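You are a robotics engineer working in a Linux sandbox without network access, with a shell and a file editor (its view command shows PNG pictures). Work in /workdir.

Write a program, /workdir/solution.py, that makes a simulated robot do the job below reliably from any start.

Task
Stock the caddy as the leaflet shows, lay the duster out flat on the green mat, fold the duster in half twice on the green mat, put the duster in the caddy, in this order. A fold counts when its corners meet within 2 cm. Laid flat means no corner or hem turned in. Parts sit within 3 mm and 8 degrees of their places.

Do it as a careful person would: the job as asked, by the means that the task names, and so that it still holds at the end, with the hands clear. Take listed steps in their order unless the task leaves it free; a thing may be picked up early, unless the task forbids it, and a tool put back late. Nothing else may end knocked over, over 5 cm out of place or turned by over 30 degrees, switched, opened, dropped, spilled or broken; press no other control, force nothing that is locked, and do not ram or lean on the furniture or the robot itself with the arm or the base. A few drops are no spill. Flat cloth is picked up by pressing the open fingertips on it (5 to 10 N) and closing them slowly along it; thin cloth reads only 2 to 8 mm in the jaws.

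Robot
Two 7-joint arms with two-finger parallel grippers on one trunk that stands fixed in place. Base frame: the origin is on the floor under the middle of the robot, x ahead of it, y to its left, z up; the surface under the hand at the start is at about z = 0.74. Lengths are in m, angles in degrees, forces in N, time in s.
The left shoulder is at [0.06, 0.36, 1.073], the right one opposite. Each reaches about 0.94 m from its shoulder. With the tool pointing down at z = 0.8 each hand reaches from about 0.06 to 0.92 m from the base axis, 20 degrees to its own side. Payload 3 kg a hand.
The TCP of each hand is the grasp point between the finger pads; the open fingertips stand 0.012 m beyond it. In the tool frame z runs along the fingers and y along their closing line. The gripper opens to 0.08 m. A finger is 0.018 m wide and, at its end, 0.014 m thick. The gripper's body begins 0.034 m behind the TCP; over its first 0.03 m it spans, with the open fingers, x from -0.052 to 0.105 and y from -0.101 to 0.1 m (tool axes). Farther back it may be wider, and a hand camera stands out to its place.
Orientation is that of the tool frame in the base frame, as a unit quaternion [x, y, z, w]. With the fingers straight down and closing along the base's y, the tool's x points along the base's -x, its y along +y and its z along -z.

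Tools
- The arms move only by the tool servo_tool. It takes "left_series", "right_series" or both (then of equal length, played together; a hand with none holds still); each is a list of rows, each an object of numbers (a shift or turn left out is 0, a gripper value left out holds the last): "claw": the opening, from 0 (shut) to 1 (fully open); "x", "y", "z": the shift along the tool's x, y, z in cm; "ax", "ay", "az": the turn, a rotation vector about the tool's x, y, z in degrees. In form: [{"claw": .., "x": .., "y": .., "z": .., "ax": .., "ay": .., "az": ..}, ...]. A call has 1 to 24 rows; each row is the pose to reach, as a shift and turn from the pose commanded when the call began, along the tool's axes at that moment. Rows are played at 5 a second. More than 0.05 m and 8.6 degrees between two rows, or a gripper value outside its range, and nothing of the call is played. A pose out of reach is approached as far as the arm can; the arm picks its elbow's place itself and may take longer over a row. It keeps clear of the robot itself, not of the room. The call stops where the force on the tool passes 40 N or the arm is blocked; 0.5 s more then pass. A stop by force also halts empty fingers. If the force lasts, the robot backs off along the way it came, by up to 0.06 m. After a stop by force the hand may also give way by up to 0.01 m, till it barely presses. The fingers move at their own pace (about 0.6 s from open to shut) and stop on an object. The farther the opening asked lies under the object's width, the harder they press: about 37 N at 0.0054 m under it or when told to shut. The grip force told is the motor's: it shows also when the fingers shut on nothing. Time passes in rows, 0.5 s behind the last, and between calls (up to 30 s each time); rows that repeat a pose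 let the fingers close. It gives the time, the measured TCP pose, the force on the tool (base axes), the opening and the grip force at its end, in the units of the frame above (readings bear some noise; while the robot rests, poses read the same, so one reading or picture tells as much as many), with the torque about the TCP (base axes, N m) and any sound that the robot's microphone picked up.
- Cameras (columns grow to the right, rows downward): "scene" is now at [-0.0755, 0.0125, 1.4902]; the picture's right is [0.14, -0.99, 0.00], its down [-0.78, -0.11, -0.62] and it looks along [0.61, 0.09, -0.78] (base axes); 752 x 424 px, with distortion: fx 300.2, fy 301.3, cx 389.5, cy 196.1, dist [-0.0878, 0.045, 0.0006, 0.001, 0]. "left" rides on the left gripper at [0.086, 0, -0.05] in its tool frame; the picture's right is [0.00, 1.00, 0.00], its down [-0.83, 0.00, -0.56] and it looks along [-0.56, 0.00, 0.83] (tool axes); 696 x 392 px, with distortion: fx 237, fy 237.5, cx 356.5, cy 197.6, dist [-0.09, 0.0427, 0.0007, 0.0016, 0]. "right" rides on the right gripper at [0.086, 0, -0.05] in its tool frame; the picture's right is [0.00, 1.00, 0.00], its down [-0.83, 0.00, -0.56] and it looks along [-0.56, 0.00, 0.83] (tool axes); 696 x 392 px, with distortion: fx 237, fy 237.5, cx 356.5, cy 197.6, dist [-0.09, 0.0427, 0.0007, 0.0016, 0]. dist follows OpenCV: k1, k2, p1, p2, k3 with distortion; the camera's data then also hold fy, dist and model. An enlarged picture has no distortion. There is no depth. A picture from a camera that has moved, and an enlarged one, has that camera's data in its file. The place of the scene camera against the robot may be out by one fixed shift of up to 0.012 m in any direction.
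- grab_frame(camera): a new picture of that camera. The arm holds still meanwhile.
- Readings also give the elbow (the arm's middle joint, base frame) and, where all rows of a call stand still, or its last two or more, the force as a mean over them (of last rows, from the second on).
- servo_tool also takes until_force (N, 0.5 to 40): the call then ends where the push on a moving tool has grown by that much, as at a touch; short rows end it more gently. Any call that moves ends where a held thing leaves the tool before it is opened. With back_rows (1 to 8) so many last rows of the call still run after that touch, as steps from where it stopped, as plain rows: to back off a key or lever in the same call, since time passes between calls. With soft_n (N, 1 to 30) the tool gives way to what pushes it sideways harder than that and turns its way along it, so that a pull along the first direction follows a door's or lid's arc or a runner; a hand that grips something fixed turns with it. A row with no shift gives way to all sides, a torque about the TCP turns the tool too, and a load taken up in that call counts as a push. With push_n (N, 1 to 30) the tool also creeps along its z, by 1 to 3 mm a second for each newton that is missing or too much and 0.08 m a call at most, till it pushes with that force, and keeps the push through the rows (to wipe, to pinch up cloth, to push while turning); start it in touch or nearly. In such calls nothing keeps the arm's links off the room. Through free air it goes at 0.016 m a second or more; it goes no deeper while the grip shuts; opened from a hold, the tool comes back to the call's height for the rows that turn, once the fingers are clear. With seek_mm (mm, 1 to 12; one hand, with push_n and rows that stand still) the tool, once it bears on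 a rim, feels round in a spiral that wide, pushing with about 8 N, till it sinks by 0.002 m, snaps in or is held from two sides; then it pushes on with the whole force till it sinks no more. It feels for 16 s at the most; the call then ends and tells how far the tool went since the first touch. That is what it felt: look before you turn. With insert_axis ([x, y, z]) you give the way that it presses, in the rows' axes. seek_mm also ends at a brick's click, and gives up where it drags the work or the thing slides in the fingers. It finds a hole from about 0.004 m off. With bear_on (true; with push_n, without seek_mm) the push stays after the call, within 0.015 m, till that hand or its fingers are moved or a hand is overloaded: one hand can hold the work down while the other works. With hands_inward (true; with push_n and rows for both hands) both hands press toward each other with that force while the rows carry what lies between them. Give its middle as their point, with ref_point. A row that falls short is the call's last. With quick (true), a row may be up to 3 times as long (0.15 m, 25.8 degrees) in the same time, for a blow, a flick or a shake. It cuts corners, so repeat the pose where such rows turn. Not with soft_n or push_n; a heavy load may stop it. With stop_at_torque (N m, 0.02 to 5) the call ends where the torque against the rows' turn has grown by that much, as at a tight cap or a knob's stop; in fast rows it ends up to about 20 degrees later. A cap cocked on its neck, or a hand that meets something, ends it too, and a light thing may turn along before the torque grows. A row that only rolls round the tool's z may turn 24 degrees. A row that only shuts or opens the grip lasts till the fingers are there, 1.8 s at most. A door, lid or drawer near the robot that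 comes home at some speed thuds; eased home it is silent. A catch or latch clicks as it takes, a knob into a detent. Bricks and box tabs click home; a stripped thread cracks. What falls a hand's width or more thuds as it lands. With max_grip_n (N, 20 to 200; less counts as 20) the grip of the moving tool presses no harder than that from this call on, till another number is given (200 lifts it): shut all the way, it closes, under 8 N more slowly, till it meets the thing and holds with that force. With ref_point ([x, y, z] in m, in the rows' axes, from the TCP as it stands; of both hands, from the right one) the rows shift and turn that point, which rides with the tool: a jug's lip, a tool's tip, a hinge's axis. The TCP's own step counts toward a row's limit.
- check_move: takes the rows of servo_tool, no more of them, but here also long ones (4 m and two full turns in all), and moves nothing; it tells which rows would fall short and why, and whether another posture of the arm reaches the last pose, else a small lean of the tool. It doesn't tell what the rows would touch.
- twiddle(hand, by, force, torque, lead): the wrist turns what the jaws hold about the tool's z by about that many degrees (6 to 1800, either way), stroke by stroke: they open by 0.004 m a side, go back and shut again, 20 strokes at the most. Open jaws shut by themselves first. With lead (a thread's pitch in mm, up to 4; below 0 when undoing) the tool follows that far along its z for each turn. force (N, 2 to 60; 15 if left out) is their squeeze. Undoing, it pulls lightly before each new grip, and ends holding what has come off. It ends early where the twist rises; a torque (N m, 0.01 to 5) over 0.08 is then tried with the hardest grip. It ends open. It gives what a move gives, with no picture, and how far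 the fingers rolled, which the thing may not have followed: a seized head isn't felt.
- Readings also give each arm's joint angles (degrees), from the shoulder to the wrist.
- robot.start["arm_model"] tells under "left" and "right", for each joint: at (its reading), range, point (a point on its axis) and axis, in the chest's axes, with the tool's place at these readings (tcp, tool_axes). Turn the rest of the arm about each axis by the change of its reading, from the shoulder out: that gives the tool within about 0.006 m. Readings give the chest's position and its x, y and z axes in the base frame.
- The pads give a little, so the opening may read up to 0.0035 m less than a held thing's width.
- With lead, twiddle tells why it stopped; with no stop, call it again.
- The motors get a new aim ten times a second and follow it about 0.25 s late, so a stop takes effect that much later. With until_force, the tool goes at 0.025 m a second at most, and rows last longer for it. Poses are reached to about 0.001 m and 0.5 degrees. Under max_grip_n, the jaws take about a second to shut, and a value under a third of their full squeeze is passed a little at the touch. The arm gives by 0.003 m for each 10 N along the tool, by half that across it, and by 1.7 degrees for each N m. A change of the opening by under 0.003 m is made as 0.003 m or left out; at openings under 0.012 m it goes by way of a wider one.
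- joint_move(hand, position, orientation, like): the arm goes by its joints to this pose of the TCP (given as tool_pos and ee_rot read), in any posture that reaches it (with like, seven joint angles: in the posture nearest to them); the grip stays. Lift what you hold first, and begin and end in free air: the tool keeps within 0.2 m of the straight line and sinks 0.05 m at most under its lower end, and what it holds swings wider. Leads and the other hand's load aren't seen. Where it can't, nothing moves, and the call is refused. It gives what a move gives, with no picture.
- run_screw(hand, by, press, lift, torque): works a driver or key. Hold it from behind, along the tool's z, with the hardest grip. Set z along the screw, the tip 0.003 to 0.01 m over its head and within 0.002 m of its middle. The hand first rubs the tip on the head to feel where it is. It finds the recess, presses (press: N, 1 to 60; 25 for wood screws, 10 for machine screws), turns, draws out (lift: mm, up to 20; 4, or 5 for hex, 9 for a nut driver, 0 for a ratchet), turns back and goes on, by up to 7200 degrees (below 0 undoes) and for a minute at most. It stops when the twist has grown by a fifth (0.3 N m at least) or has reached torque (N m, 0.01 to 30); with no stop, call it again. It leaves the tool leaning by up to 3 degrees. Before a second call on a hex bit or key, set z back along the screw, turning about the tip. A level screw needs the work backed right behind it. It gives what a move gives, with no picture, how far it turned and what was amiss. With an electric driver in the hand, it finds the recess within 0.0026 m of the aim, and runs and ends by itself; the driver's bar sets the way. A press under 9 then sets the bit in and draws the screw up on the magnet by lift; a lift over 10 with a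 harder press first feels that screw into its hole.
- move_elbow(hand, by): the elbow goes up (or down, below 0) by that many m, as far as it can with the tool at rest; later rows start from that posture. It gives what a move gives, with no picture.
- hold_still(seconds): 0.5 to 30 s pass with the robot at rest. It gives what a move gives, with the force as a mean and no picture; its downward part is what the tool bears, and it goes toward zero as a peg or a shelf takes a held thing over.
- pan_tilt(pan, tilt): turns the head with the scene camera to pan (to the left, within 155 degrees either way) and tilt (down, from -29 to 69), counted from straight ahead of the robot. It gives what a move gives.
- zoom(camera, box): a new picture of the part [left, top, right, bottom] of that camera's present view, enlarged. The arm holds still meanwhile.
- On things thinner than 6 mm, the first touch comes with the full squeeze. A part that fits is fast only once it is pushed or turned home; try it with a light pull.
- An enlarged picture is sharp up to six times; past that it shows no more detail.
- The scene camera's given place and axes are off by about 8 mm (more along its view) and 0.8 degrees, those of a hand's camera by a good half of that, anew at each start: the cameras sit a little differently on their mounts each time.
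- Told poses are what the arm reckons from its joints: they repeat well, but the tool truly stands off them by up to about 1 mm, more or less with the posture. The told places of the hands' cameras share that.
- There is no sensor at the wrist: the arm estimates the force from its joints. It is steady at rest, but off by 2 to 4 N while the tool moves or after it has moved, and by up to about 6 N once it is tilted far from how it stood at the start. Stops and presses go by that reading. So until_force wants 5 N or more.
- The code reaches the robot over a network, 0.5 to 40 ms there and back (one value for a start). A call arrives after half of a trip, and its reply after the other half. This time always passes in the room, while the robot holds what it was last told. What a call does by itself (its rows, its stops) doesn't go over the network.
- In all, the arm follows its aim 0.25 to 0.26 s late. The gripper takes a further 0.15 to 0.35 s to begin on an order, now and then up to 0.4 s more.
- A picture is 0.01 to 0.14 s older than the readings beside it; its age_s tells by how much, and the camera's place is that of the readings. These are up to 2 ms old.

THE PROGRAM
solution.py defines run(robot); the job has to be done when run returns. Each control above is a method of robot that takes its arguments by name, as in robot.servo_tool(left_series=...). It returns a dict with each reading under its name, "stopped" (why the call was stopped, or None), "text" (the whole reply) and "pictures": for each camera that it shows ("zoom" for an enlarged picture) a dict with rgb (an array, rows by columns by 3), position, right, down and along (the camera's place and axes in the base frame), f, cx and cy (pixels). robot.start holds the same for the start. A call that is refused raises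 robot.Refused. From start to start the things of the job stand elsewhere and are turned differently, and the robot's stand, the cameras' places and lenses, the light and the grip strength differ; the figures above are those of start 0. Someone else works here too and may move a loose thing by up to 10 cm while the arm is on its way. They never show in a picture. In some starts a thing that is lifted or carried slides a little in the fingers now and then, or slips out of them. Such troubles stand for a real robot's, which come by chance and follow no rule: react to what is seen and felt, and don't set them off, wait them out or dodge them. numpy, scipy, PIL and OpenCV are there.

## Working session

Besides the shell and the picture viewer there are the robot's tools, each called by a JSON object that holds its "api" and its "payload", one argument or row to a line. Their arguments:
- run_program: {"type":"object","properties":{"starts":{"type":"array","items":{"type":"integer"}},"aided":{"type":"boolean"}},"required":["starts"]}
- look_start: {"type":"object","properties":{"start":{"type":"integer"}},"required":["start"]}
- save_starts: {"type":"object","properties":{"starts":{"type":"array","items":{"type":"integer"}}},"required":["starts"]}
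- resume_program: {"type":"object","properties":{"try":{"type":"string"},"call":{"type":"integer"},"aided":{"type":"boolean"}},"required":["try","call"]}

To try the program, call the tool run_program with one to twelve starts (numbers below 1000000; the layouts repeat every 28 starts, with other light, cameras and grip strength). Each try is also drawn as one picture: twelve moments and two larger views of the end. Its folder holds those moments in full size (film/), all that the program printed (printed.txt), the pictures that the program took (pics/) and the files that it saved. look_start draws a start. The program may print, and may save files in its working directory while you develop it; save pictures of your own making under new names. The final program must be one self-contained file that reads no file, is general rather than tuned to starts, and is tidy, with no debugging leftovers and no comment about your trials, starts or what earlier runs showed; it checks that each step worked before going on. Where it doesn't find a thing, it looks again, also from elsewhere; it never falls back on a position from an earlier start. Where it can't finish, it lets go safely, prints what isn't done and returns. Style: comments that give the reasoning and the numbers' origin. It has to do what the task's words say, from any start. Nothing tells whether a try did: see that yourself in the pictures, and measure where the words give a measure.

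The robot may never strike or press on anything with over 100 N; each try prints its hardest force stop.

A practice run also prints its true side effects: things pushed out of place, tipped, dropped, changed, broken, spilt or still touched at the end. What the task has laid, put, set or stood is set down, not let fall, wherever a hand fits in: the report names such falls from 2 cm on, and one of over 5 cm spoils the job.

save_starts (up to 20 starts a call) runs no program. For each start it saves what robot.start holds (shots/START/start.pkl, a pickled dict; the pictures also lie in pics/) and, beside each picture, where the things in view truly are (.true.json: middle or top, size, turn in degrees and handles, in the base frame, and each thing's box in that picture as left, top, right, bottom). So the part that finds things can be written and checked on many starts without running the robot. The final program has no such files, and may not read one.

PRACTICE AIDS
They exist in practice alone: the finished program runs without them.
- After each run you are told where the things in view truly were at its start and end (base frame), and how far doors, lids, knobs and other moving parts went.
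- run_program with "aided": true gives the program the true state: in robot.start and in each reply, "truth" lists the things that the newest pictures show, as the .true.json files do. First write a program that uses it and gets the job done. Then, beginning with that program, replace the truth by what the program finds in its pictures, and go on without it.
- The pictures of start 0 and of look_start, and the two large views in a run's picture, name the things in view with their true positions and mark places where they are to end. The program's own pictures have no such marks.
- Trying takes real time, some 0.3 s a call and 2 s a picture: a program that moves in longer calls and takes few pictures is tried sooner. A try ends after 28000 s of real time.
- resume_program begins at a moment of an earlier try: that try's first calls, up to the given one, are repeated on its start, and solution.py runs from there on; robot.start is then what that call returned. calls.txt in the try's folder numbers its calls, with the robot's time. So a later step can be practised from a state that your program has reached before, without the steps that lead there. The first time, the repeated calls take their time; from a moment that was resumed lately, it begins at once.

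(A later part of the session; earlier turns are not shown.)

```bash
cd /workdir && cat src/55_stock.py src/60_outline.py src/90_run.py
```

```text
# ------------------------------------------------------------------------ stocking the caddy

class Stocking:
    """Puts the parts in their holes one after the other, and keeps track of where they all are."""

    FIELD = np.array([0.04, 0.37]), np.array([0.24, 0.19])   # middle and half size of the caddy's part of the table
    SURE = 0.3                                               # the least score of find_part that is believed
    SLIDE = 0.025                                            # how far a part can slide down the pads and still be held
    CARRY = 0.1                                              # m/s: slow enough for a part that slips to land on its foot

    def __init__(self, rig, hand):
        self.rig, self.hand = rig, hand
        self.caddy, self.places, self.seated, self.views = None, {}, [], []

    def run(self):
        self.survey()
        for _ in range(30):
            if not self.empty():
                return
            part = self.empty()[0]
            if part.name not in self.places:
                self.search(part)
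            placed = self.approach(self.places[part.name])
            if placed is None:
                done = self.forget(part)
            elif not placed.upright():
                done = self.stand_up(placed)
            elif placed.sunk > 0.01 and length(placed.foot[:2] - self.caddy.hole(part)[:2]) < 0.004:
                done = self.check_seat(part)
            else:
                done = self.take(placed) and self.insert(part) and self.check_seat(part)
            if not done:
                self.survey()
        raise Unfinished("the %s won't go into its hole" % self.empty()[0].name)

    # What is where.

    def empty(self):
        return [part for part in PARTS if part not in self.seated]

    def note(self, placed):
        self.places[placed.part.name] = placed
        self.rig.solids.update(placed.solids())

    def forget(self, part):
        self.places.pop(part.name, None)
        for i in range(len(part.sections)):
            self.rig.solids.pop((part.name, i), None)

    def others(self, part):
        return [placed for placed in self.places.values() if placed.part != part]

    def set_caddy(self, caddy):
        self.caddy = caddy
        self.rig.solids.update(caddy.solids())
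        for part in self.seated:
            self.note(Placed(part, at(caddy.hole(part), FELT), spin(caddy.turn), RIM - FELT))

    def look_over(self, middle, half):
        """Wide and enlarged views of a field from three sides, since parts hide each other."""
        wide, enlarged = [], []
        corners = [at(middle + half * [x, y], z) for x in (-1, 1) for y in (-1, 1) for z in (0, 0.09)]
        for side in (-90, 180, 90):
            wide.append(look_from(self.rig, [self.hand], at(middle, 0.02), 0.42, side + np.arange(-30, 31, 15), (0, 10), FULL_OPENING))
            enlarged.append(self.rig.zoom(wide[-1], corners))
        return wide, enlarged

    def best_place(self, part, views, middle, half):
        """Upright if it is plainly seen so; else upright or fallen, whichever fits better."""
        placed = find_part(part, views, self.caddy, middle, half, self.others(part))
        if placed.score < 0.6:
            fallen = find_part(part, views, self.caddy, middle, half, self.others(part), fallen=True)
            placed = fallen if fallen.score > 1.15 * placed.score else placed
        return placed if placed.score > self.SURE else None

    def survey(self):
        rig = self.rig
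        wide, self.views = self.look_over(self.FIELD[0], self.FIELD[1] - 0.03)
        rig.solids["leaflet"] = leaflet_in(wide) or rig.solids["leaflet"]
        self.set_caddy(locate_caddy(rig, self.hand, wide, self.empty()))
        # A part that has been stood on the mat is out of these views, and keeps its place.
        sought = [part for part in self.empty() if part.name not in self.places or self.places[part.name].foot[1] > MAT_HALF[1]]
        for part in sought:
            self.forget(part)
        for part in sought:
            placed = self.best_place(part, self.views, *self.FIELD)
            if placed:
                self.note(placed)
        rig.solids.pop("unseen", None)

    def follow_caddy(self):
        """Look whether the caddy, with no empty hole left to measure it by, has been moved."""
        view = look_from(self.rig, [self.hand], at(self.caddy.middle, 0), 0.42, opening=FULL_OPENING)
        caddy = caddy_in([view])
        if caddy and (length(caddy.middle - self.caddy.middle) > 0.008 or abs(caddy.turn - self.caddy.turn) > 4):
            self.set_caddy(caddy)

    def search(self, part):
        """Look for a part that the survey has missed: again, and then wherever it may have rolled."""
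        for middle in ([-0.08, 0.4], [0.16, 0.38], [0, 0.02], [0, 0.62], [0.28, 0.05]):
            middle, half = np.array(middle), np.array([0.2, 0.18])
            self.views = self.look_over(middle, half - 0.03)[1]
            placed = self.best_place(part, self.views, middle, half)
            if placed:
                return self.note(placed)
        raise Unfinished("the %s can't be found" % part.name)

    # Taking a part.

    @staticmethod
    def gape(part, room=0.007):
        return 2 * (girth(part) + room)

    def plan(self, placed):
        """The tool's axes for taking an upright part and for putting it in, with a posture for each."""
        rig, part, best = self.rig, placed.part, None
        own = [(part.name, i) for i in range(len(part.sections))]
        grip, seat = placed.point(part.grip), at(self.caddy.hole(part), FELT + part.grip)
        takes = heading(placed.axes[:, 0]) + np.arange(0, 360, 90 if part.square else 15)
        # The camera goes on the side of the empty holes, from where it sees into the hole.
        puts = self.caddy.turn + np.arange(-180, 1, 90 if part.square else 15)
        for lean in (0, -10, 10, -18, 18):
            take, q_take = rig.weigh(self.hand, [[(grip + rise * UP, downward(side, lean)) for rise in (0.07, 0.015, 0)] for side in takes],
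                                     self.gape(part), own + list(self.caddy.solids()))
            put, q_put = rig.weigh(self.hand, [[(seat + rise * UP, downward(side, lean)) for rise in (0.05, 0.015, 0)] for side in puts],
                                   self.gape(part, 0.004), own + list(self.caddy.solids()))
            cost = take[:, None] + put + 0.2 * np.abs(q_take[:, None, 0, 6] - q_put[:, 0, 6]) + 0.04 * abs(lean)
            cost += 20 * ((take[:, None] > 10) + (put > 10))
            i, j = np.unravel_index(np.argmin(cost), cost.shape)
            if best is None or cost[i, j] < best[0]:
                best = cost[i, j], (downward(takes[i], lean), q_take[i, 0]), (downward(puts[j], lean), q_put[j, 0])
        return best[1:]

    def approach(self, placed):
        """Measure the part from just above it. It may have been moved meanwhile, and so may its
        neighbours; then the hand goes on to where it is now. None if it isn't to be seen there."""
        rig, part = self.rig, placed.part
        for _ in range(4):
            if placed.upright():
                (R, posture), _ = self.grips = self.plan(placed)
                rig.travel(self.hand, (placed.point(stature(part)) - 0.05 * R[:, 2], R), posture, opening=self.gape(part))
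                view = rig.look(self.hand)
            else:
                view = look_from(rig, [self.hand], placed.point(stature(part) / 2), 0.2, opening=FULL_OPENING)
            seen = self.best_place(part, [rig.zoom(view, placed.hull(0.02))], placed.point(stature(part) / 2)[:2], np.full(2, 0.03))
            if seen is None or seen.score < 0.45 or seen.upright() != placed.upright():
                wider = self.best_place(part, [view], placed.foot[:2], np.full(2, 0.12))
                seen = wider if seen is None or (wider and wider.score > seen.score) else seen
            if seen is None:
                return None
            self.note(seen)
            settled = length(seen.foot - placed.foot) < 0.008 and seen.upright() == placed.upright()
            for neighbour in self.empty()[1:]:
                near = find_part(neighbour, [view], self.caddy, seen.foot[:2], np.full(2, 0.07), self.others(neighbour))
                known = self.places.get(neighbour.name)
                if near.score > 0.55 and (known is None or length(near.foot - known.foot) > 0.012):
                    self.note(near)
                    settled = False
            placed = seen
            if settled:
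                return placed
        return None

    def holds(self, part):
        """The pads give by up to 3.5 mm, and the thinnest place that is gripped is a cap."""
        return 2 * part.sections[-1][2] - 0.0045 < self.rig.opening(self.hand) < 2 * girth(part) + 0.003

    def grasp(self, placed, pose):
        """Close the fingers on the part at this pose, lift it clear of the caddy and keep hold of it."""
        rig, hand, part = self.rig, self.hand, placed.part
        above = at(pose[0], max(pose[0][2] + 0.03, placed.hull()[:, 2].max() + TIP + 0.012))
        if rig.glide({hand: [(above, pose[1])]}, 0.15, self.gape(part)) or rig.glide({hand: [pose]}, 0.025, ease=1, until_force=12):
            return self.let_go(part)
        rig.set_opening([hand], 0, 6)
        if not self.holds(part):
            return self.let_go(part)
        self.forget(part)
        p, R = rig.pose(hand)
        # The fingers centre the part between them.
        self.held = Placed(part, placed.foot + R[:, 1] * (R[:, 1] @ (p - placed.foot)), placed.axes).moved((p, R), (np.zeros(3), np.eye(3)))
        rig.loads[hand] = np.r_[self.held.hull(), self.held.hull() - self.SLIDE * R[2]]
        rig.glide({hand: [(p + (max(placed.sunk, 0) + 0.03) * UP, R)]}, self.CARRY)
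        return self.holds(part) or self.let_go(part)

    def take(self, placed):
        R = self.grips[0][0]
        if placed.part.square:
            R = spin(wrap(heading(placed.axes[:, 0]) - heading(R[:, 0]), 90)) @ R
        return self.grasp(placed, (placed.point(placed.part.grip), R))

    def let_go(self, part, room=0.004):
        """Open a little, so as not to touch the neighbours, and rise. Always False."""
        rig, hand = self.rig, self.hand
        rig.set_opening([hand], max(self.gape(part, room), rig.opening(hand)), 5)
        rig.loads[hand] = np.zeros((0, 3))
        p, R = rig.pose(hand)
        rig.glide({hand: [(at(p, max(p[2] + 0.02, 0.14)), R)]}, 0.15)
        return False

    # Putting it in.

    def in_hand(self):
        return self.held.moved((np.zeros(3), np.eye(3)), self.rig.pose(self.hand))

    def tool_for(self, foot):
        """The tool's pose at which the held part stands upright with its foot there."""
        held, (p, R) = self.in_hand(), self.rig.pose(self.hand)
        turn = Rotation.align_vectors([UP], [held.axes[:, 2]])[0].as_matrix()
        if held.part.square:
            turn = spin(wrap(self.caddy.turn - heading(turn @ held.axes[:, 0]), 90)) @ turn
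        return foot + turn @ (p - held.foot), turn @ R

    def measure(self, part, doubt):
        """Find the held part and its hole in one picture, so that the camera's errors cancel."""
        rig, hand = self.rig, self.hand
        expected, hole = self.in_hand(), self.caddy.hole(part)
        wide = rig.look(hand)
        view = rig.zoom(wide, np.r_[expected.hull(0.01), hole + 0.04 * level_grid([0, 0], 1, 0, 1).reshape(-1, 3)])
        opening, view.opening = view.opening, FULL_OPENING   # the part hides the fingers, not they the part
        held = find_in_hand(expected, view, rig.pose(hand)[1], doubt)
        self.held = held.moved(rig.pose(hand), (np.zeros(3), np.eye(3)))
        view.opening = opening
        caddy = refine_caddy(self.caddy, view, self.empty(), lambda points: held.covers(view, points))
        if caddy:
            self.set_caddy(caddy)
        return caddy is not None

    def insert(self, part):
        rig, hand = self.rig, self.hand
        for _ in range(3):
            R, posture = self.grips[1]
            rig.travel(hand, (self.caddy.hole(part) + (self.SLIDE + 0.005) * UP - R @ self.held.foot, R), posture, speed=self.CARRY)
            if not self.holds(part):
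                return self.let_go(part)
            if self.measure(part, 0.002):
                break
            # The caddy isn't where it stood: find it again, and plan anew for that place.
            self.set_caddy(locate_caddy(rig, hand, [], self.empty()))
            self.grips = self.grips[0], self.replan(part)
        # Errors lie mostly along the camera's line of sight, so later tries are staggered that way.
        for k, nudge in enumerate((0, 0, 0.0012, -0.0012, 0.0024, -0.0024)):
            rig.glide({hand: [self.tool_for(self.caddy.hole(part) + 0.007 * UP)]}, 0.05)
            if not self.holds(part):
                return self.let_go(part)
            self.measure(part, 0.001)
            foot = self.caddy.hole(part) + nudge * at(unit(rig.pose(hand)[1][:2, 0]), 0)
            rig.glide({hand: [self.tool_for(foot + 0.003 * UP)]}, 0.05, ease=1, rest=1)
            rig.glide({hand: [self.tool_for(at(foot, FELT - 0.003))]}, 0.012, ease=1, until_force=6)
            if not self.holds(part):
                return self.let_go(part)
            depth = RIM - self.in_hand().foot[2]
            if depth > 0.019:
                self.let_go(part)
                return True
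            if depth < 0.005:
                # It stands on the rim, which tells how high its foot is in the hand.
                self.held.foot += rig.pose(hand)[1].T @ (0.7 * depth * UP)
            p, R = rig.pose(hand)
            rig.glide({hand: [(p + (depth + 0.004) * UP, R)]}, 0.05)
        self.put_down(part)
        return False

    def replan(self, part):
        """The tool's axes and posture for putting the held part into its hole, at the lean it has."""
        lean = math.degrees(math.asin(self.held.axes[0, 2]))
        turns = [downward(side, lean) for side in self.caddy.turn + np.arange(-180, 1, 90 if part.square else 15)]
        seat = at(self.caddy.hole(part), FELT + part.grip)
        cost, q = self.rig.weigh(self.hand, [[(seat + rise * UP, R) for rise in (0.05, 0)] for R in turns], self.gape(part, 0.004),
                                 list(self.caddy.solids()))
        return turns[np.argmin(cost)], q[np.argmin(cost), 0]

    def check_seat(self, part):
        """See that the part stands in its hole, all the way down."""
        rig = self.rig
        expected = Placed(part, at(self.caddy.hole(part), FELT), spin(self.caddy.turn), RIM - FELT)
        view = rig.zoom(rig.look(self.hand), expected.hull(0.01))
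        fitted = fit_part(expected, [view], np.diag([0.002, 0.002, 0.002, 0, 0, 0])[:3])
        if fitted.score < 0.5 or length(fitted.foot - expected.foot) > 0.005:
            return False
        self.seated.append(part)
        self.set_caddy(self.caddy)
        return True

    # A part that has fallen over or is held badly is stood on the mat, and taken anew from there.

    def put_down(self, part):
        rig, hand = self.rig, self.hand
        foot = np.array([-0.05, 0.08, MAT_TOP])
        p, R = self.tool_for(foot)
        rig.travel(hand, (p + 0.03 * UP, R), speed=self.CARRY)
        self.set_on_foot(part, foot)

    def set_on_foot(self, part, foot):
        """Lower the held part till it touches, open, and draw the fingers back along themselves."""
        rig, hand = self.rig, self.hand
        if not self.holds(part):
            return self.let_go(part)
        rig.glide({hand: [self.tool_for(foot + 0.012 * UP)]}, 0.05)
        rig.glide({hand: [self.tool_for(foot - 0.008 * UP)]}, 0.012, ease=1, until_force=5)
        self.note(Placed(part, at(self.in_hand().foot, foot[2]), spin(heading(rig.pose(hand)[1][:, 1]))))
        rig.set_opening([hand], self.gape(part, 0.015), 5)
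        rig.loads[hand] = np.zeros((0, 3))
        p, R = rig.pose(hand)
        back = p - 0.05 * R[:, 2]
        rig.glide({hand: [(back, R), (at(back, 0.18), R), (at(back, 0.2), downward(heading(R[:, 1]) + 90))]}, 0.15)
        return True

    def stand_up(self, placed):
        """Take a fallen part from above with the camera at its top end, and tip the hand up by a
        quarter turn, till it points nearly level and the part is upright."""
        rig, hand, part = self.rig, self.hand, placed.part
        own = [(part.name, i) for i in range(len(part.sections))]
        side, floor = heading(placed.axes[:, 2]), placed.foot[2] - girth(part)
        options = [(height, lean) for height in (0.8, 0.65, 0.95) for lean in (-15, -22, -8)]
        poses = []
        for height, lean in options:
            p, R = placed.point(height * part.sections[0][1]), downward(side, lean)
            poses.append((at(p, max(p[2], floor + 0.0165)), R))
        cost, q = rig.weigh(hand, [[(p + 0.06 * UP, R), (p, R)] for p, R in poses], self.gape(part, 0.005), own)
        best = np.argmin(cost + 0.2 * np.arange(len(cost)))
        (height, lean), pose = options[best], poses[best]
        rig.travel(hand, (pose[0] + 0.06 * UP, pose[1]), q[best, 0], opening=self.gape(part))
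        if not self.grasp(placed, pose):
            return False
        spots = list(itertools.product((-0.09, 0, 0.09), (0.08, -0.02), range(0, 360, 20)))
        paths = [[(np.array([x, y, 0.13]), downward(side, lean + turn)) for turn in (0, 30, 60, 90)]
                 + [(np.array([x, y, MAT_TOP + height * part.sections[0][1]]), downward(side, lean + 90))] for x, y, side in spots]
        cost, q = rig.weigh(hand, paths, self.gape(part, 0.015))
        arm = rig.arms[hand]
        cost += 300 * np.maximum(0, 0.015 - (arm.balls(q[:, -1])[:, 8:, 2] - arm.RADII[8:]).min(1))
        best = np.argmin(cost + rig.effort(hand, q[:, 0]))
        rig.travel(hand, paths[best][0], q[best, 0], speed=self.CARRY)
        if self.holds(part):
            rig.glide({hand: paths[best][1:-1]}, self.CARRY)
        return self.set_on_foot(part, at(spots[best], MAT_TOP))


# ------------------------------------------------------------------------ seeing the duster

def on_table(points, margin=0.0):
    xy = np.asarray(points)[..., :2]
    return ((xy > TABLE[0] + margin) & (xy < TABLE[1] - margin)).all(-1)


def orange(view, points, caddy):
    """Which of the points show the duster's colour, and which show at all.

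    The limit lies halfway between the duster and the mat or table. Wood is nearer to it in hue, so
    the test is stricter on the caddy's walls and on the benches."""
    shades, seen = view.colours(points, view.shades)
    red, green, blue = np.moveaxis(shades, -1, 0)
    wood = ~on_table(points) | caddy.walls(points, 0.012)
    return seen & (red - green > np.where(wood, 0.47, 0.22)) & (green - blue > np.where(wood, 0.3, 0.08)), seen


# A pointed place of the outline, the way from it into the cloth, and the chance that it is a corner.
Tip = namedtuple("Tip", "point inward chance")


class Shape:
    """The duster as seen from above: its outline, counter-clockwise and with a point every
    millimetre, and the tightest box round it."""

    def __init__(self, outline, whole, view):
        ring = outline if cv2.contourArea(outline.astype(np.float32), True) > 0 else outline[::-1]
        ring = ndimage.gaussian_filter1d(ring, 0.8, axis=0, mode="wrap")
        marks = np.cumsum(np.linalg.norm(ring - np.roll(ring, 1, 0), axis=1))
        self.outline = np.stack([np.interp(np.arange(0, marks[-1], 0.001), marks, ring[:, i], period=marks[-1]) for i in (0, 1)], 1)
        self.whole, self.view = whole, view
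        points = self.outline.astype(np.float32) * 1000
        moments = cv2.moments(points)
        self.area = moments["m00"] / 1e6
        self.middle = np.array([moments["m10"], moments["m01"]]) / moments["m00"] / 1000
        box = cv2.boxPoints(cv2.minAreaRect(points)).astype(float) / 1000
        self.box = np.array(sorted(box, key=lambda corner: heading(corner - box.mean(0))))
        self.corners = self.frame()
        self.sides = sides(self.corners)
        self.middles = self.corners + self.sides / 2
        self.lengths = np.linalg.norm(self.sides, axis=1)
        self.shortfalls = np.array([length(corner - self.nearest(corner)) for corner in self.corners])

    def nearest(self, point):
        return self.outline[np.argmin(np.linalg.norm(self.outline - point, axis=1))]

    def point(self, index):
        return self.outline[index % len(self.outline)]

    def bends(self, reach):
        """By how much the outline turns left at each point, over `reach` mm either way."""
        a, b = self.outline - np.roll(self.outline, reach, 0), np.roll(self.outline, -reach, 0) - self.outline
        return np.degrees(np.arctan2(a[:, 0] * b[:, 1] - a[:, 1] * b[:, 0], (a * b).sum(1)))

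    def signs(self, index, held):
        """What speaks for a corner of the duster at this point of the outline."""
        point = self.point(index)
        trailing = lately_held = 0.0
        if held is not None:
            chord = held[-1] - held[0]
            share = np.clip((self.outline - held[0]) @ chord / (chord @ chord + 1e-9), 0, 1)
            depths = np.linalg.norm(self.outline - held[0] - share[:, None] * chord, axis=1)
            trailing = math.exp((depths[index] - depths.max()) / 0.025)
            lately_held = math.exp(-np.linalg.norm(held - point, axis=1).min() / 0.04)
        far = np.clip((np.linalg.norm(self.outline - point, axis=1).max() - 0.28) / 0.05, 0, 1)
        square = math.exp(-sum(((self.bends(reach)[index] - 88) / 30) ** 2 for reach in (8, 25)) / 2)
        return np.array([1, trailing, lately_held, far, square])

    def tips(self, held):
        bends, tips = self.bends(12), []
        for index in np.flatnonzero((bends > 35) & (bends == ndimage.maximum_filter1d(bends, 25, mode="wrap"))):
            inward = leftward(unit(self.point(index + 22) - self.point(index - 22)))
            tips.append(Tip(self.point(index), inward, 1 / (1 + math.exp(-self.signs(index, held) @ [-2.2, 3.2, 3.0, 1.5, 1.5]))))
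        return tips

    def frame(self):
        """Where the straight lines along the four sides meet: the corners as they would lie if none
        of them curled."""
        normals, offsets = [], []
        for corner, side in zip(self.box, sides(self.box)):
            along, inward = (self.outline - corner) @ unit(side), (self.outline - corner) @ leftward(unit(side))
            middle = (np.abs(along / length(side) - 0.5) < 0.33) & (inward < 0.04)
            slope, start = np.polyfit(along[middle], inward[middle], 1) if middle.sum() > 20 else (0, 0)
            normals.append(leftward(unit(side)) - slope * unit(side))
            offsets.append(normals[-1] @ corner + start)
        return np.array([np.linalg.lstsq([normals[i - 1], normals[i]], [offsets[i - 1], offsets[i]], rcond=None)[0] for i in range(4)])

    def facing(self, direction):
        """The number of the side that faces this way."""
        return int(np.argmax(self.sides @ leftward(direction) / self.lengths))


def sides(corners):
    """From each corner to the next."""
    return np.roll(corners, -1, 0) - corners


def shape_in(view, caddy, middle, half, step):
    """The largest orange patch within `half` of this place, if it is large enough to be the duster."""
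    grid = level_grid(middle, half, MAT_TOP + 0.002, step)
    mask, seen = orange(view, grid, caddy)
    patch = next(blobs(ndimage.binary_opening(mask, iterations=2)), None)
    if patch is None or patch.sum() * step ** 2 < 0.004:
        return None
    patch = ndimage.binary_dilation(patch, iterations=3, mask=mask)   # gives the corners their tips back
    outline = max(cv2.findContours(patch.astype(np.uint8), cv2.RETR_EXTERNAL, cv2.CHAIN_APPROX_NONE)[0], key=len)[:, 0]
    whole = not (patch & ~ndimage.binary_erosion(seen, iterations=2)).any()
    return Shape(grid[outline[:, 1], outline[:, 0], :2], whole, view)


def find_duster(rig, caddy, expected):
    """Look straight down on the duster: where it is expected, and else all over the table."""
    places = [expected, [0.12, 0], [0.3, 0], [0, 0.3], [0, -0.15], [0.2, 0.3]]
    for _ in range(9):
        if not places:
            break
        view = look_from(rig, HANDS, at(places.pop(0), 0), 0.42, opening=FULL_OPENING)
        shape = shape_in(view, caddy, [0.12, 0.1], [0.36, 0.5], 0.003)
        if shape and shape.whole:
            low, high = shape.outline.min(0) - 0.02, shape.outline.max(0) + 0.02
            enlarged = rig.zoom(view, [at(point + 0.02 * unit(point - shape.middle), 0) for point in shape.outline[::5]])
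            return shape_in(enlarged, caddy, (low + high) / 2, (high - low) / 2, 0.001) or shape
        if shape:
            places.insert(0, shape.middle)
    raise Unfinished("the duster can't be found")


# ----------------------------------------------------------------------------------- the job

def run(robot):
    rig, stocking, left_to_do = Rig(robot), None, "the caddy isn't stocked, and the duster isn't folded and put away"
    try:
        find_table(rig)
        hand = min(HANDS, key=lambda each: length(rig.arms[each].shoulder[:2] - Stocking.FIELD[0]))
        calibrate(rig, hand, move_mat=True)
        stocking = Stocking(rig, hand)
        stocking.run()
        left_to_do = "the duster isn't folded and put away"
        calibrate(rig, other(hand), move_mat=False)
        Duster(rig, stocking).run()
    except Unfinished as reason:
        if stocking and len(rig.loads[stocking.hand]):
            stocking.put_down(stocking.held.part)
        print("Not done: %s, because %s." % (left_to_do, reason))
    for hand in HANDS:
        rig.park(hand)
```

```bash
cd /workdir && sed -n 1,300p src/65_duster.py
```

```text
# ---------------------------------------------------------------------- handling the duster

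# The fingers close along `inward` and end at `point`. If both start on the cloth, they pinch up a
# ridge of its top layer. To take an `edge` with all its layers, the outer finger starts on the mat and
# sweeps the edge up against the inner one: it then stands between the pads and falls out flat later.
Grip = namedtuple("Grip", "point inward opening edge", defaults=(False,))

HOLD = 0.025      # how much of a hem is taken between the pads
TIP_HOLD = 0.023  # how much of a tip is taken; from the side, a little less
SKIM = 0.0185     # the TCP's height at which the fingertips pass 2 mm over one layer on the mat
PRESS = 0.0136    # and the one at which they press on it with 7 N, the arm giving by 2 mm
HOVER = 0.12      # from where a hand comes straight down
LAYER = 0.002     # what each further layer adds,
PRESSED_LAYER = 0.0012   # and when it is pressed
RAISED = 0.03     # a hem that is let go this high isn't creased by the fingertips, and falls out flat
LEAN = 0.018      # by how much it then falls forward
HEM_SPAN = SIDE - math.sqrt(2) * TIP_HOLD
DIAGONAL_SPAN = math.sqrt(2) * HEM_SPAN

# How the duster lies down from one corner, from opposite ones and from both ends of a hem: how far
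# it hangs, how far apart the hands are at the most, its outline, and the pairs of grips that may
# follow, each with its closing line and the places it goes to. Places count from between the hands,
# along the way of laying and across it.
Outcome = namedtuple("Outcome", "hang span outline sequels")
KITE = Outcome(0.33, 0.0, [(0.03, -0.02), (0.03, 0.02), (-0.2, 0.08), (-0.33, 0), (-0.2, -0.08)],
               [[(0, [(0.015, 0)]), (0, [(-DIAGONAL_SPAN - 0.015, 0)])]])
TRIANGLE = Outcome(0.19, DIAGONAL_SPAN, [(0.015, -0.18), (0.015, 0.18), (-0.19, 0.03), (-0.19, -0.03)],
                   [[(90, [(0, side * (DIAGONAL_SPAN / 2 + 0.015))]), (0, [(-DIAGONAL_SPAN / 2 - 0.015, 0)])] for side in (-1, 1)])
SQUARE = Outcome(SIDE - HOLD, HEM_SPAN, [(x, y) for x in (HOLD, HOLD - SIDE) for y in (-SIDE / 2, SIDE / 2)],
                 [[(0, [(x, side * (SIDE / 2 - 0.024)) for x in (0.015, HOLD - SIDE / 2, 1.5 * HOLD - SIDE)]) for side in (-1, 1)]])


def hem_grip(edge, inward, hold):
    return Grip(edge + hold * inward, inward, hold + 0.008, True)


def landing(grip):
    """Where the hand comes down. For an edge, that puts the inner finger where the fingers will end."""
    return grip.point - grip.edge * grip.opening / 2 * grip.inward


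def tip_grips(tip, extra, stacked):
    """Ways of taking a tip, the best first: from the front, from half the side, and across it.
    Of corners that are stacked, a ridge takes the top one alone."""
    point = tip.point + (TIP_HOLD + extra) * tip.inward
    if stacked:
        return [Grip(point + 0.017 * tip.inward, way(heading(tip.inward) + off), 0.044) for off in (0, -30, 30, 90)]
    ways = [(TIP_HOLD + extra - 0.003 * bool(off), way(heading(tip.inward) + off)) for off in (0, -45, 45)]
    grips = [hem_grip(point - hold * inward, inward, hold) for hold, inward in ways]
    return grips + [Grip(point, leftward(tip.inward), 0.036)]


def hem_stroke(onward, lean):
    """After a hem has been let go from on high, the back finger pushes it over, if it hasn't fallen, and
    then skims over it: where the jaws had doubled it, its edge stands up."""
    return [at((lean + ahead) * onward, -down) for ahead, down in ((0.008, 0), (0.014, RAISED), (0.026, RAISED), (0.033, RAISED), (0.04, RAISED))]


def closer(paths, slack):
    """The paths of two hands, brought nearer to each other by `slack`; that of one hand as it is."""
    if len(paths) == 1:
        return paths
    return {hand: [(p + slack / 2 * unit(q - p), R) for (p, R), (q, _) in zip(paths[hand], paths[other(hand)])] for hand in paths}


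def station(xy, z, closing, tilt=0.0):
    """The tool's pose with this heading of its closing line, and its top tilted that way."""
    return at(xy, z), spin(tilt, at(way(closing + 90), 0)) @ downward(closing + 90)


def stations(grip, points=()):
    """Waypoints that begin where the fingers come down, and go on by these (xy, z, turn, tilt)."""
    return [station(xy, z, heading(grip.inward) + turn, *tilt) for xy, z, turn, *tilt in [(landing(grip), SKIM, 0), *points]]


def laying(outcome, widest):
    """The hands' way from on high to where they let go: (distance before the end, height, span).

    At first they come down less steeply than the cloth is paid out, which drags its far end by some
    0.04 and so pulls it straight. Then they go more steeply, so that it is slack when they let go."""
    hang, span = outcome.hang, min(outcome.span, widest)
    ending = [(0.064, 0.135), (0.03, 0.07), (0.01, SKIM + RAISED)] if outcome is SQUARE else [(0.045, 0.038), (0.02, SKIM + LAYER), (0, SKIM + LAYER)]
    return [(hang + 0.05, max(hang + 0.045, 0.31), widest)] + [(*step, span) for step in [(hang + 0.05, hang + 0.03), (hang + 0.01, hang), *ending]]


class Duster:
    """Lays the duster out, folds it and puts it away, looking at it anew after every move."""

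    LIMIT = 7   # the highest cost that is taken on: some 4 mm are then left to the nearest thing

    def __init__(self, rig, stocking):
        self.rig, self.stocking = rig, stocking
        self.shape, self.places = None, {}
        self.misses = 0      # pinches in a row that have come up empty
        self.setbacks = 0    # moves in a row that were to end as a square and didn't
        self.held = None     # where the hands let go of it last
        self.outcome = None  # and how it was to lie then
        self.creases = []    # the ways in which its folded edges face
        self.rounds = 0      # moves in a row that have begun from a duster lying nearly open

    def run(self):
        """A fold that has come out badly can't be mended: the duster is then laid out anew."""
        self.look([0.28, -0.02])
        for _ in range(5):
            self.lay_flat()
            if self.fold_twice() and self.put_away():
                return
        raise Unfinished("the duster won't stay folded")

    def look(self, expected):
        self.shape = find_duster(self.rig, self.stocking.caddy, expected)
        return self.shape

    # Choosing hands and ways.

    def rate(self, options, opening=0.04):
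        """The cost of each option, which has waypoints for one grip or for two, with the hands that
        suit it best; and for each of its grips that hand, its poses and its first posture."""
        rig, count, weighed = self.rig, len(options[0]), {}
        for hand, j, flip in itertools.product(HANDS, range(count), (0, 180)):
            roll = spin(flip)
            paths = [[(p, R @ roll) for p, R in option[j]] for option in options]
            paths = [[(at(path[0][0], HOVER), path[0][1])] + path for path in paths]
            weighed[hand, j, flip] = (paths, *rig.weigh(hand, paths, opening))
        least, picks = np.full(len(options), np.inf), [None] * len(options)
        for hands, flips in itertools.product(itertools.permutations(HANDS, count), itertools.product((0, 180), repeat=count)):
            paths, costs, postures = zip(*(weighed[key] for key in zip(hands, range(count), flips)))
            if count == 2:
                gaps = arms_apart(*(rig.arms[hand].balls(q.reshape(-1, 7)) for hand, q in zip(hands, postures)))
                gap, berth = np.reshape(gaps, (2, len(options), -1)).min(2)
                costs += (np.maximum(np.interp(gap, [-0.1, 0.008, 0.02, 0.045], [100, 5.5, 4.5, 0]), np.interp(berth, [-0.03, 0.005, 0.03], [6.2, 4.8, 0])),)
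            cost = 0.8 * np.max(costs, 0) + 0.2 * np.sum(costs, 0)
            for i in np.flatnonzero(cost < least):
                least[i], picks[i] = cost[i], [(hand, path[i][1:], q[i, 0]) for hand, path, q in zip(hands, paths, postures)]
        return least, picks

    def free(self, points):
        """Whether cloth can lie at all of these places."""
        points = np.array([at(point, 0.01) for point in points])
        return on_table(points, 0.012).all() and not self.stocking.caddy.in_tray(points).any() and all(solid.distance(points).min() > 0.01 for solid in self.rig.solids.values())

    def places_for(self, outcome):
        """Where the duster can be laid down with this outcome, as (heading, end of the hands' way,
        middle, penalty), the best few for each heading. The penalty tells how hard the grips would be
        that are to follow, and grows a little with the distance from the mat's middle."""
        if outcome.hang not in self.places:
            if outcome is SQUARE:
                directions = [axis + off for axis in range(0, 360, 90) for off in (0, -6, 6, -12, 12)]
                centres = level_grid([0, 0], [0.027, 0.036], 0, 0.009)
            else:
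                directions, centres = range(0, 360, 15), level_grid([0.02, 0], [0.08, 0.06], 0, 0.02)
            outline, places, sequels = np.array(outcome.outline), [], []
            for direction, centre in itertools.product(directions, centres[..., :2].reshape(-1, 2)):
                axes = np.array([way(direction), way(direction + 90)])
                end = centre - (outline.min(0) + outline.max(0)) / 2 @ axes
                points = end + outline @ axes
                if (np.abs(points) < MAT_HALF - 0.007).all() if outcome is SQUARE else self.free([*points, *points - 0.04 * axes[0]]):
                    places.append((direction, end, centre))
                    sequels += [[[station(end + point @ axes, SKIM, direction + closing) for point in points] for closing, points in pair] for pair in outcome.sequels]
            costs = np.minimum(self.rate(sequels)[0], 20).reshape(len(places), -1)
            places = [(*place, (cost.min() + cost.mean()) / 2 + 10 * length(place[2])) for place, cost in zip(places, costs)]
            self.places[outcome.hang] = [place for _, group in itertools.groupby(places, lambda place: place[0])
                                         for place in sorted(group, key=lambda place: place[3])[:12 if outcome is SQUARE else 5]]
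        return self.places[outcome.hang]

    def plan_lay(self, grips, outcome, widest):
        """The cost, place and hands for laying the duster down once it hangs from these grips."""
        middle, chord = np.mean([grip.point for grip in grips], 0), grips[-1].point - grips[0].point
        # On the way up two hands turn, so that the cloth leaves them without a twist: their closing
        # line comes to lie along a diagonal, but across a hem.
        across = heading(grips[0].inward) + 90 if outcome is KITE else heading(chord)
        twists = [wrap(across + 90 * (outcome is not TRIANGLE) - heading(grip.inward), 180) for grip in grips]
        options, penalties, places = [], [], []
        for place, half_turn in itertools.product(self.places_for(outcome), (90, -90)):
            direction, end, _, penalty = place
            turn = wrap(direction + half_turn - across)
            # A hem is best turned over, so that what was doubled in the jaws comes to lie on top.
            flipped = way(direction - turn) @ (self.shape.middle - middle) > 0
            if abs(turn) < 135:
                steps = [(end - before * way(direction), z, span, 1) for before, z, span in laying(outcome, widest)]
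                top, height = steps[0][:2]
                steps[:0] = [(middle + (top - middle) * share, height * rise, length(chord), share) for share, rise in ((0.1, 0.4), (0.5, 0.85), (1, 1))]
                options.append([stations(grip, [(xy + side * span / 2 * way(across + share * turn), z, share * (turn + twist))
                                                for xy, z, span, share in steps]) for grip, twist, side in zip(grips, twists, (-1, 1))])
                penalties.append(penalty + 0.005 * abs(turn) + (4 if outcome is SQUARE and not flipped else 0))
                places.append(place)
        if not options:
            return np.inf, None, None
        costs, picks = self.rate(options)
        i = np.argmin(costs + penalties + 100 * (costs > self.LIMIT))
        return costs[i], places[i], picks[i]

    # Pinching and letting go.

    def has_cloth(self, hand):
        """One layer reads 1.5 mm, and empty jaws read nil."""
        return 0.0006 < self.rig.opening(hand) < 0.02

    def pinch(self, hand, grip, low):
        """Press the open fingertips on the cloth, or on a heap of it, and close them slowly."""
        rig = self.rig
        touched = rig.glide({hand: [low]}, 0.02, ease=1, until_force=8)
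        p, R = rig.pose(hand)
        p = p - (0.0025 if touched else SKIM - PRESS) * UP
        slide = at(grip.point - landing(grip), 0)
        shares = [(0, 0)] * 3 + [(k / 3, 0) for k in (1, 2, 3) if grip.edge] + [(1, min(k, 5) / 5) for k in range(1, 9)]
        rig.play({hand: [(p + slid * slide, R, (1 - shut) * grip.opening) for slid, shut in shares]})
        rig.set_opening([hand], 0, 3)
        return self.has_cloth(hand)

    def take(self, grips, hands):
        """Bring the hands over their grips and pinch the duster. If it has been moved, they stay empty."""
        rig, low = self.rig, {}
        for grip, (hand, path, _) in zip(grips, hands):
            tilt = 1.5 * grip.edge   # so that the finger on the mat and the one on the cloth press alike
            rise = (grip.opening / 2 + 0.014) * math.sin(math.radians(tilt))
            if (np.abs(path[0][0][:2]) > MAT_HALF + 0.01).any():
                rise -= MAT_TOP
            low[hand] = path[0][0] + rise * UP, spin(-tilt, at(leftward(grip.inward), 0)) @ path[0][1]
        # Each hand comes in by itself, well apart from the other; the last stretch they go together.
        middle = np.mean([p for p, _ in low.values()], 0)
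        for grip, (hand, _, posture) in list(zip(grips, hands)) * 2:
            goal = at(low[hand][0] + (0.04 * unit(low[hand][0] - middle) if len(grips) == 2 else 0), HOVER), low[hand][1]
            if not rig.reached(hand, goal, 0.03):
                rig.travel(hand, goal, posture, opening=grip.opening, alone=len(grips) == 1)
                if len(grips) == 2:
                    rig.straighten(hand, 0.3)
        rig.glide({hand: [(p + 0.065 * UP, R)] for hand, (p, R) in low.items()}, 0.15)
        if not all(rig.reached(hand, (p + 0.065 * UP, R)) for hand, (p, R) in low.items()):
            self.misses += 2
            return False
        rig.glide({hand: [(p + 0.015 * UP, R)] for hand, (p, R) in low.items()}, 0.1, ease=1)
        if all(self.pinch(hand, grip, low[hand]) for hand, grip in zip(low, grips)) and all(map(self.has_cloth, low)):
            self.misses = 0
            return True
        self.misses += 1
        self.let_go(low)
        return False

    def let_go(self, hands, stroke=(), opening=0.04):
        """Open, make the stroke (a list of shifts) as far as there is room for it, and rise."""
        rig = self.rig
        paths = {hand: [(p + shift, R) for shift in (np.zeros(3), *stroke)] for hand in hands for p, R in [rig.pose(hand)]}
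        costs = np.max([rig.weigh(hand, [[pose] for pose in path], opening, start=rig.joints(hand))[0] for hand, path in paths.items()], 0)
        count = np.cumprod(costs <= max(self.LIMIT, costs[0])).sum()
        paths = {hand: path[:count] + [(path[count - 1][0] + 0.03 * UP, path[0][1])] for hand, path in paths.items()}
        if count > 2:
            # The back finger keeps behind the hem till that has left the jaws, so it can't fall back.
            rig.set_opening(hands, 0.013)
            rig.glide({hand: path[1:2] for hand, path in paths.items()}, 0.06, ease=1)
            paths = {hand: path[1:] for hand, path in paths.items()}
        rig.set_opening(hands, opening)
        rig.glide(paths, 0.06, ease=1)
        rig.glide({hand: [(at(path[-1][0], max(path[-1][0][2] + 0.01, HOVER)), path[0][1])] for hand, path in paths.items()}, 0.15)

    def carry(self, paths, speed, **options):
        """Go along the paths; False if a hand loses the duster, or if it snags. A bunched pinch
        settles thinner under the load, which the robot takes for a loss."""
        rig, hand = self.rig, next(iter(paths))
        while True:
            stopped, held = rig.glide(paths, speed, **options) or "", all(map(self.has_cloth, paths))
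            if not held or "left the tool" not in stopped:
                return held and "passed its limit" not in stopped
            distances = [length(p - rig.pose(hand)[0]) for p, _ in paths[hand]]
            first = min(int(np.argmin(distances)) + 1, len(distances) - 1)
            paths = {each: path[first:] for each, path in paths.items()}

    def put_back(self, hands):
        """Set down what is still held where it was taken."""
        lows = {hand: [path[1], path[0]] for hand, path, _ in hands}
        if any(map(self.has_cloth, lows)):
            self.rig.glide(lows, 0.1)
        self.let_go(lows)

    # Laying it out.

    def hem_moves(self):
        """A duster that lies nearly open is laid down anew from a hem, the soundest first."""
        shape = self.shape
        doubts = np.abs(shape.lengths - SIDE) + shape.shortfalls + np.roll(shape.shortfalls, -1)
        if self.held is not None:
            doubts -= 0.3 * np.linalg.norm(shape.middles - self.held.mean(0), axis=1)
        if self.rounds % 3 == 0:
            # A pleat close to a corner stays in unless the hem is drawn taut from its very ends.
            tips = [Tip(shape.nearest(corner), unit(shape.middle - corner), 1) for corner in shape.corners]
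            for k in np.argsort(shape.lengths):
                yield self.by_tips([tips[k], tips[k - 3]], SQUARE)
        hold = HOLD + 0.003 * (self.misses % 2)
        for k, inset in itertools.product(np.argsort(doubts), (0.035, 0.024)):
            along = unit(shape.sides[k])
            edges = shape.nearest(shape.corners[k] + inset * along), shape.nearest(shape.corners[k - 3] - inset * along)
            yield [[hem_grip(edge, leftward(along), hold) for edge in edges]], SQUARE, SIDE - 2 * inset + 0.006

    def tip_moves(self):
        """However the duster is held, its lowest point is a corner, and that is laid down first. Hung
        from a corner it lies down as a kite; drawn taut between the kite's ends, as a triangle; and drawn
        taut between the triangle's apex and one of its ends, which are the ends of a hem, as a square."""
        tips = self.shape.tips(self.held)
```

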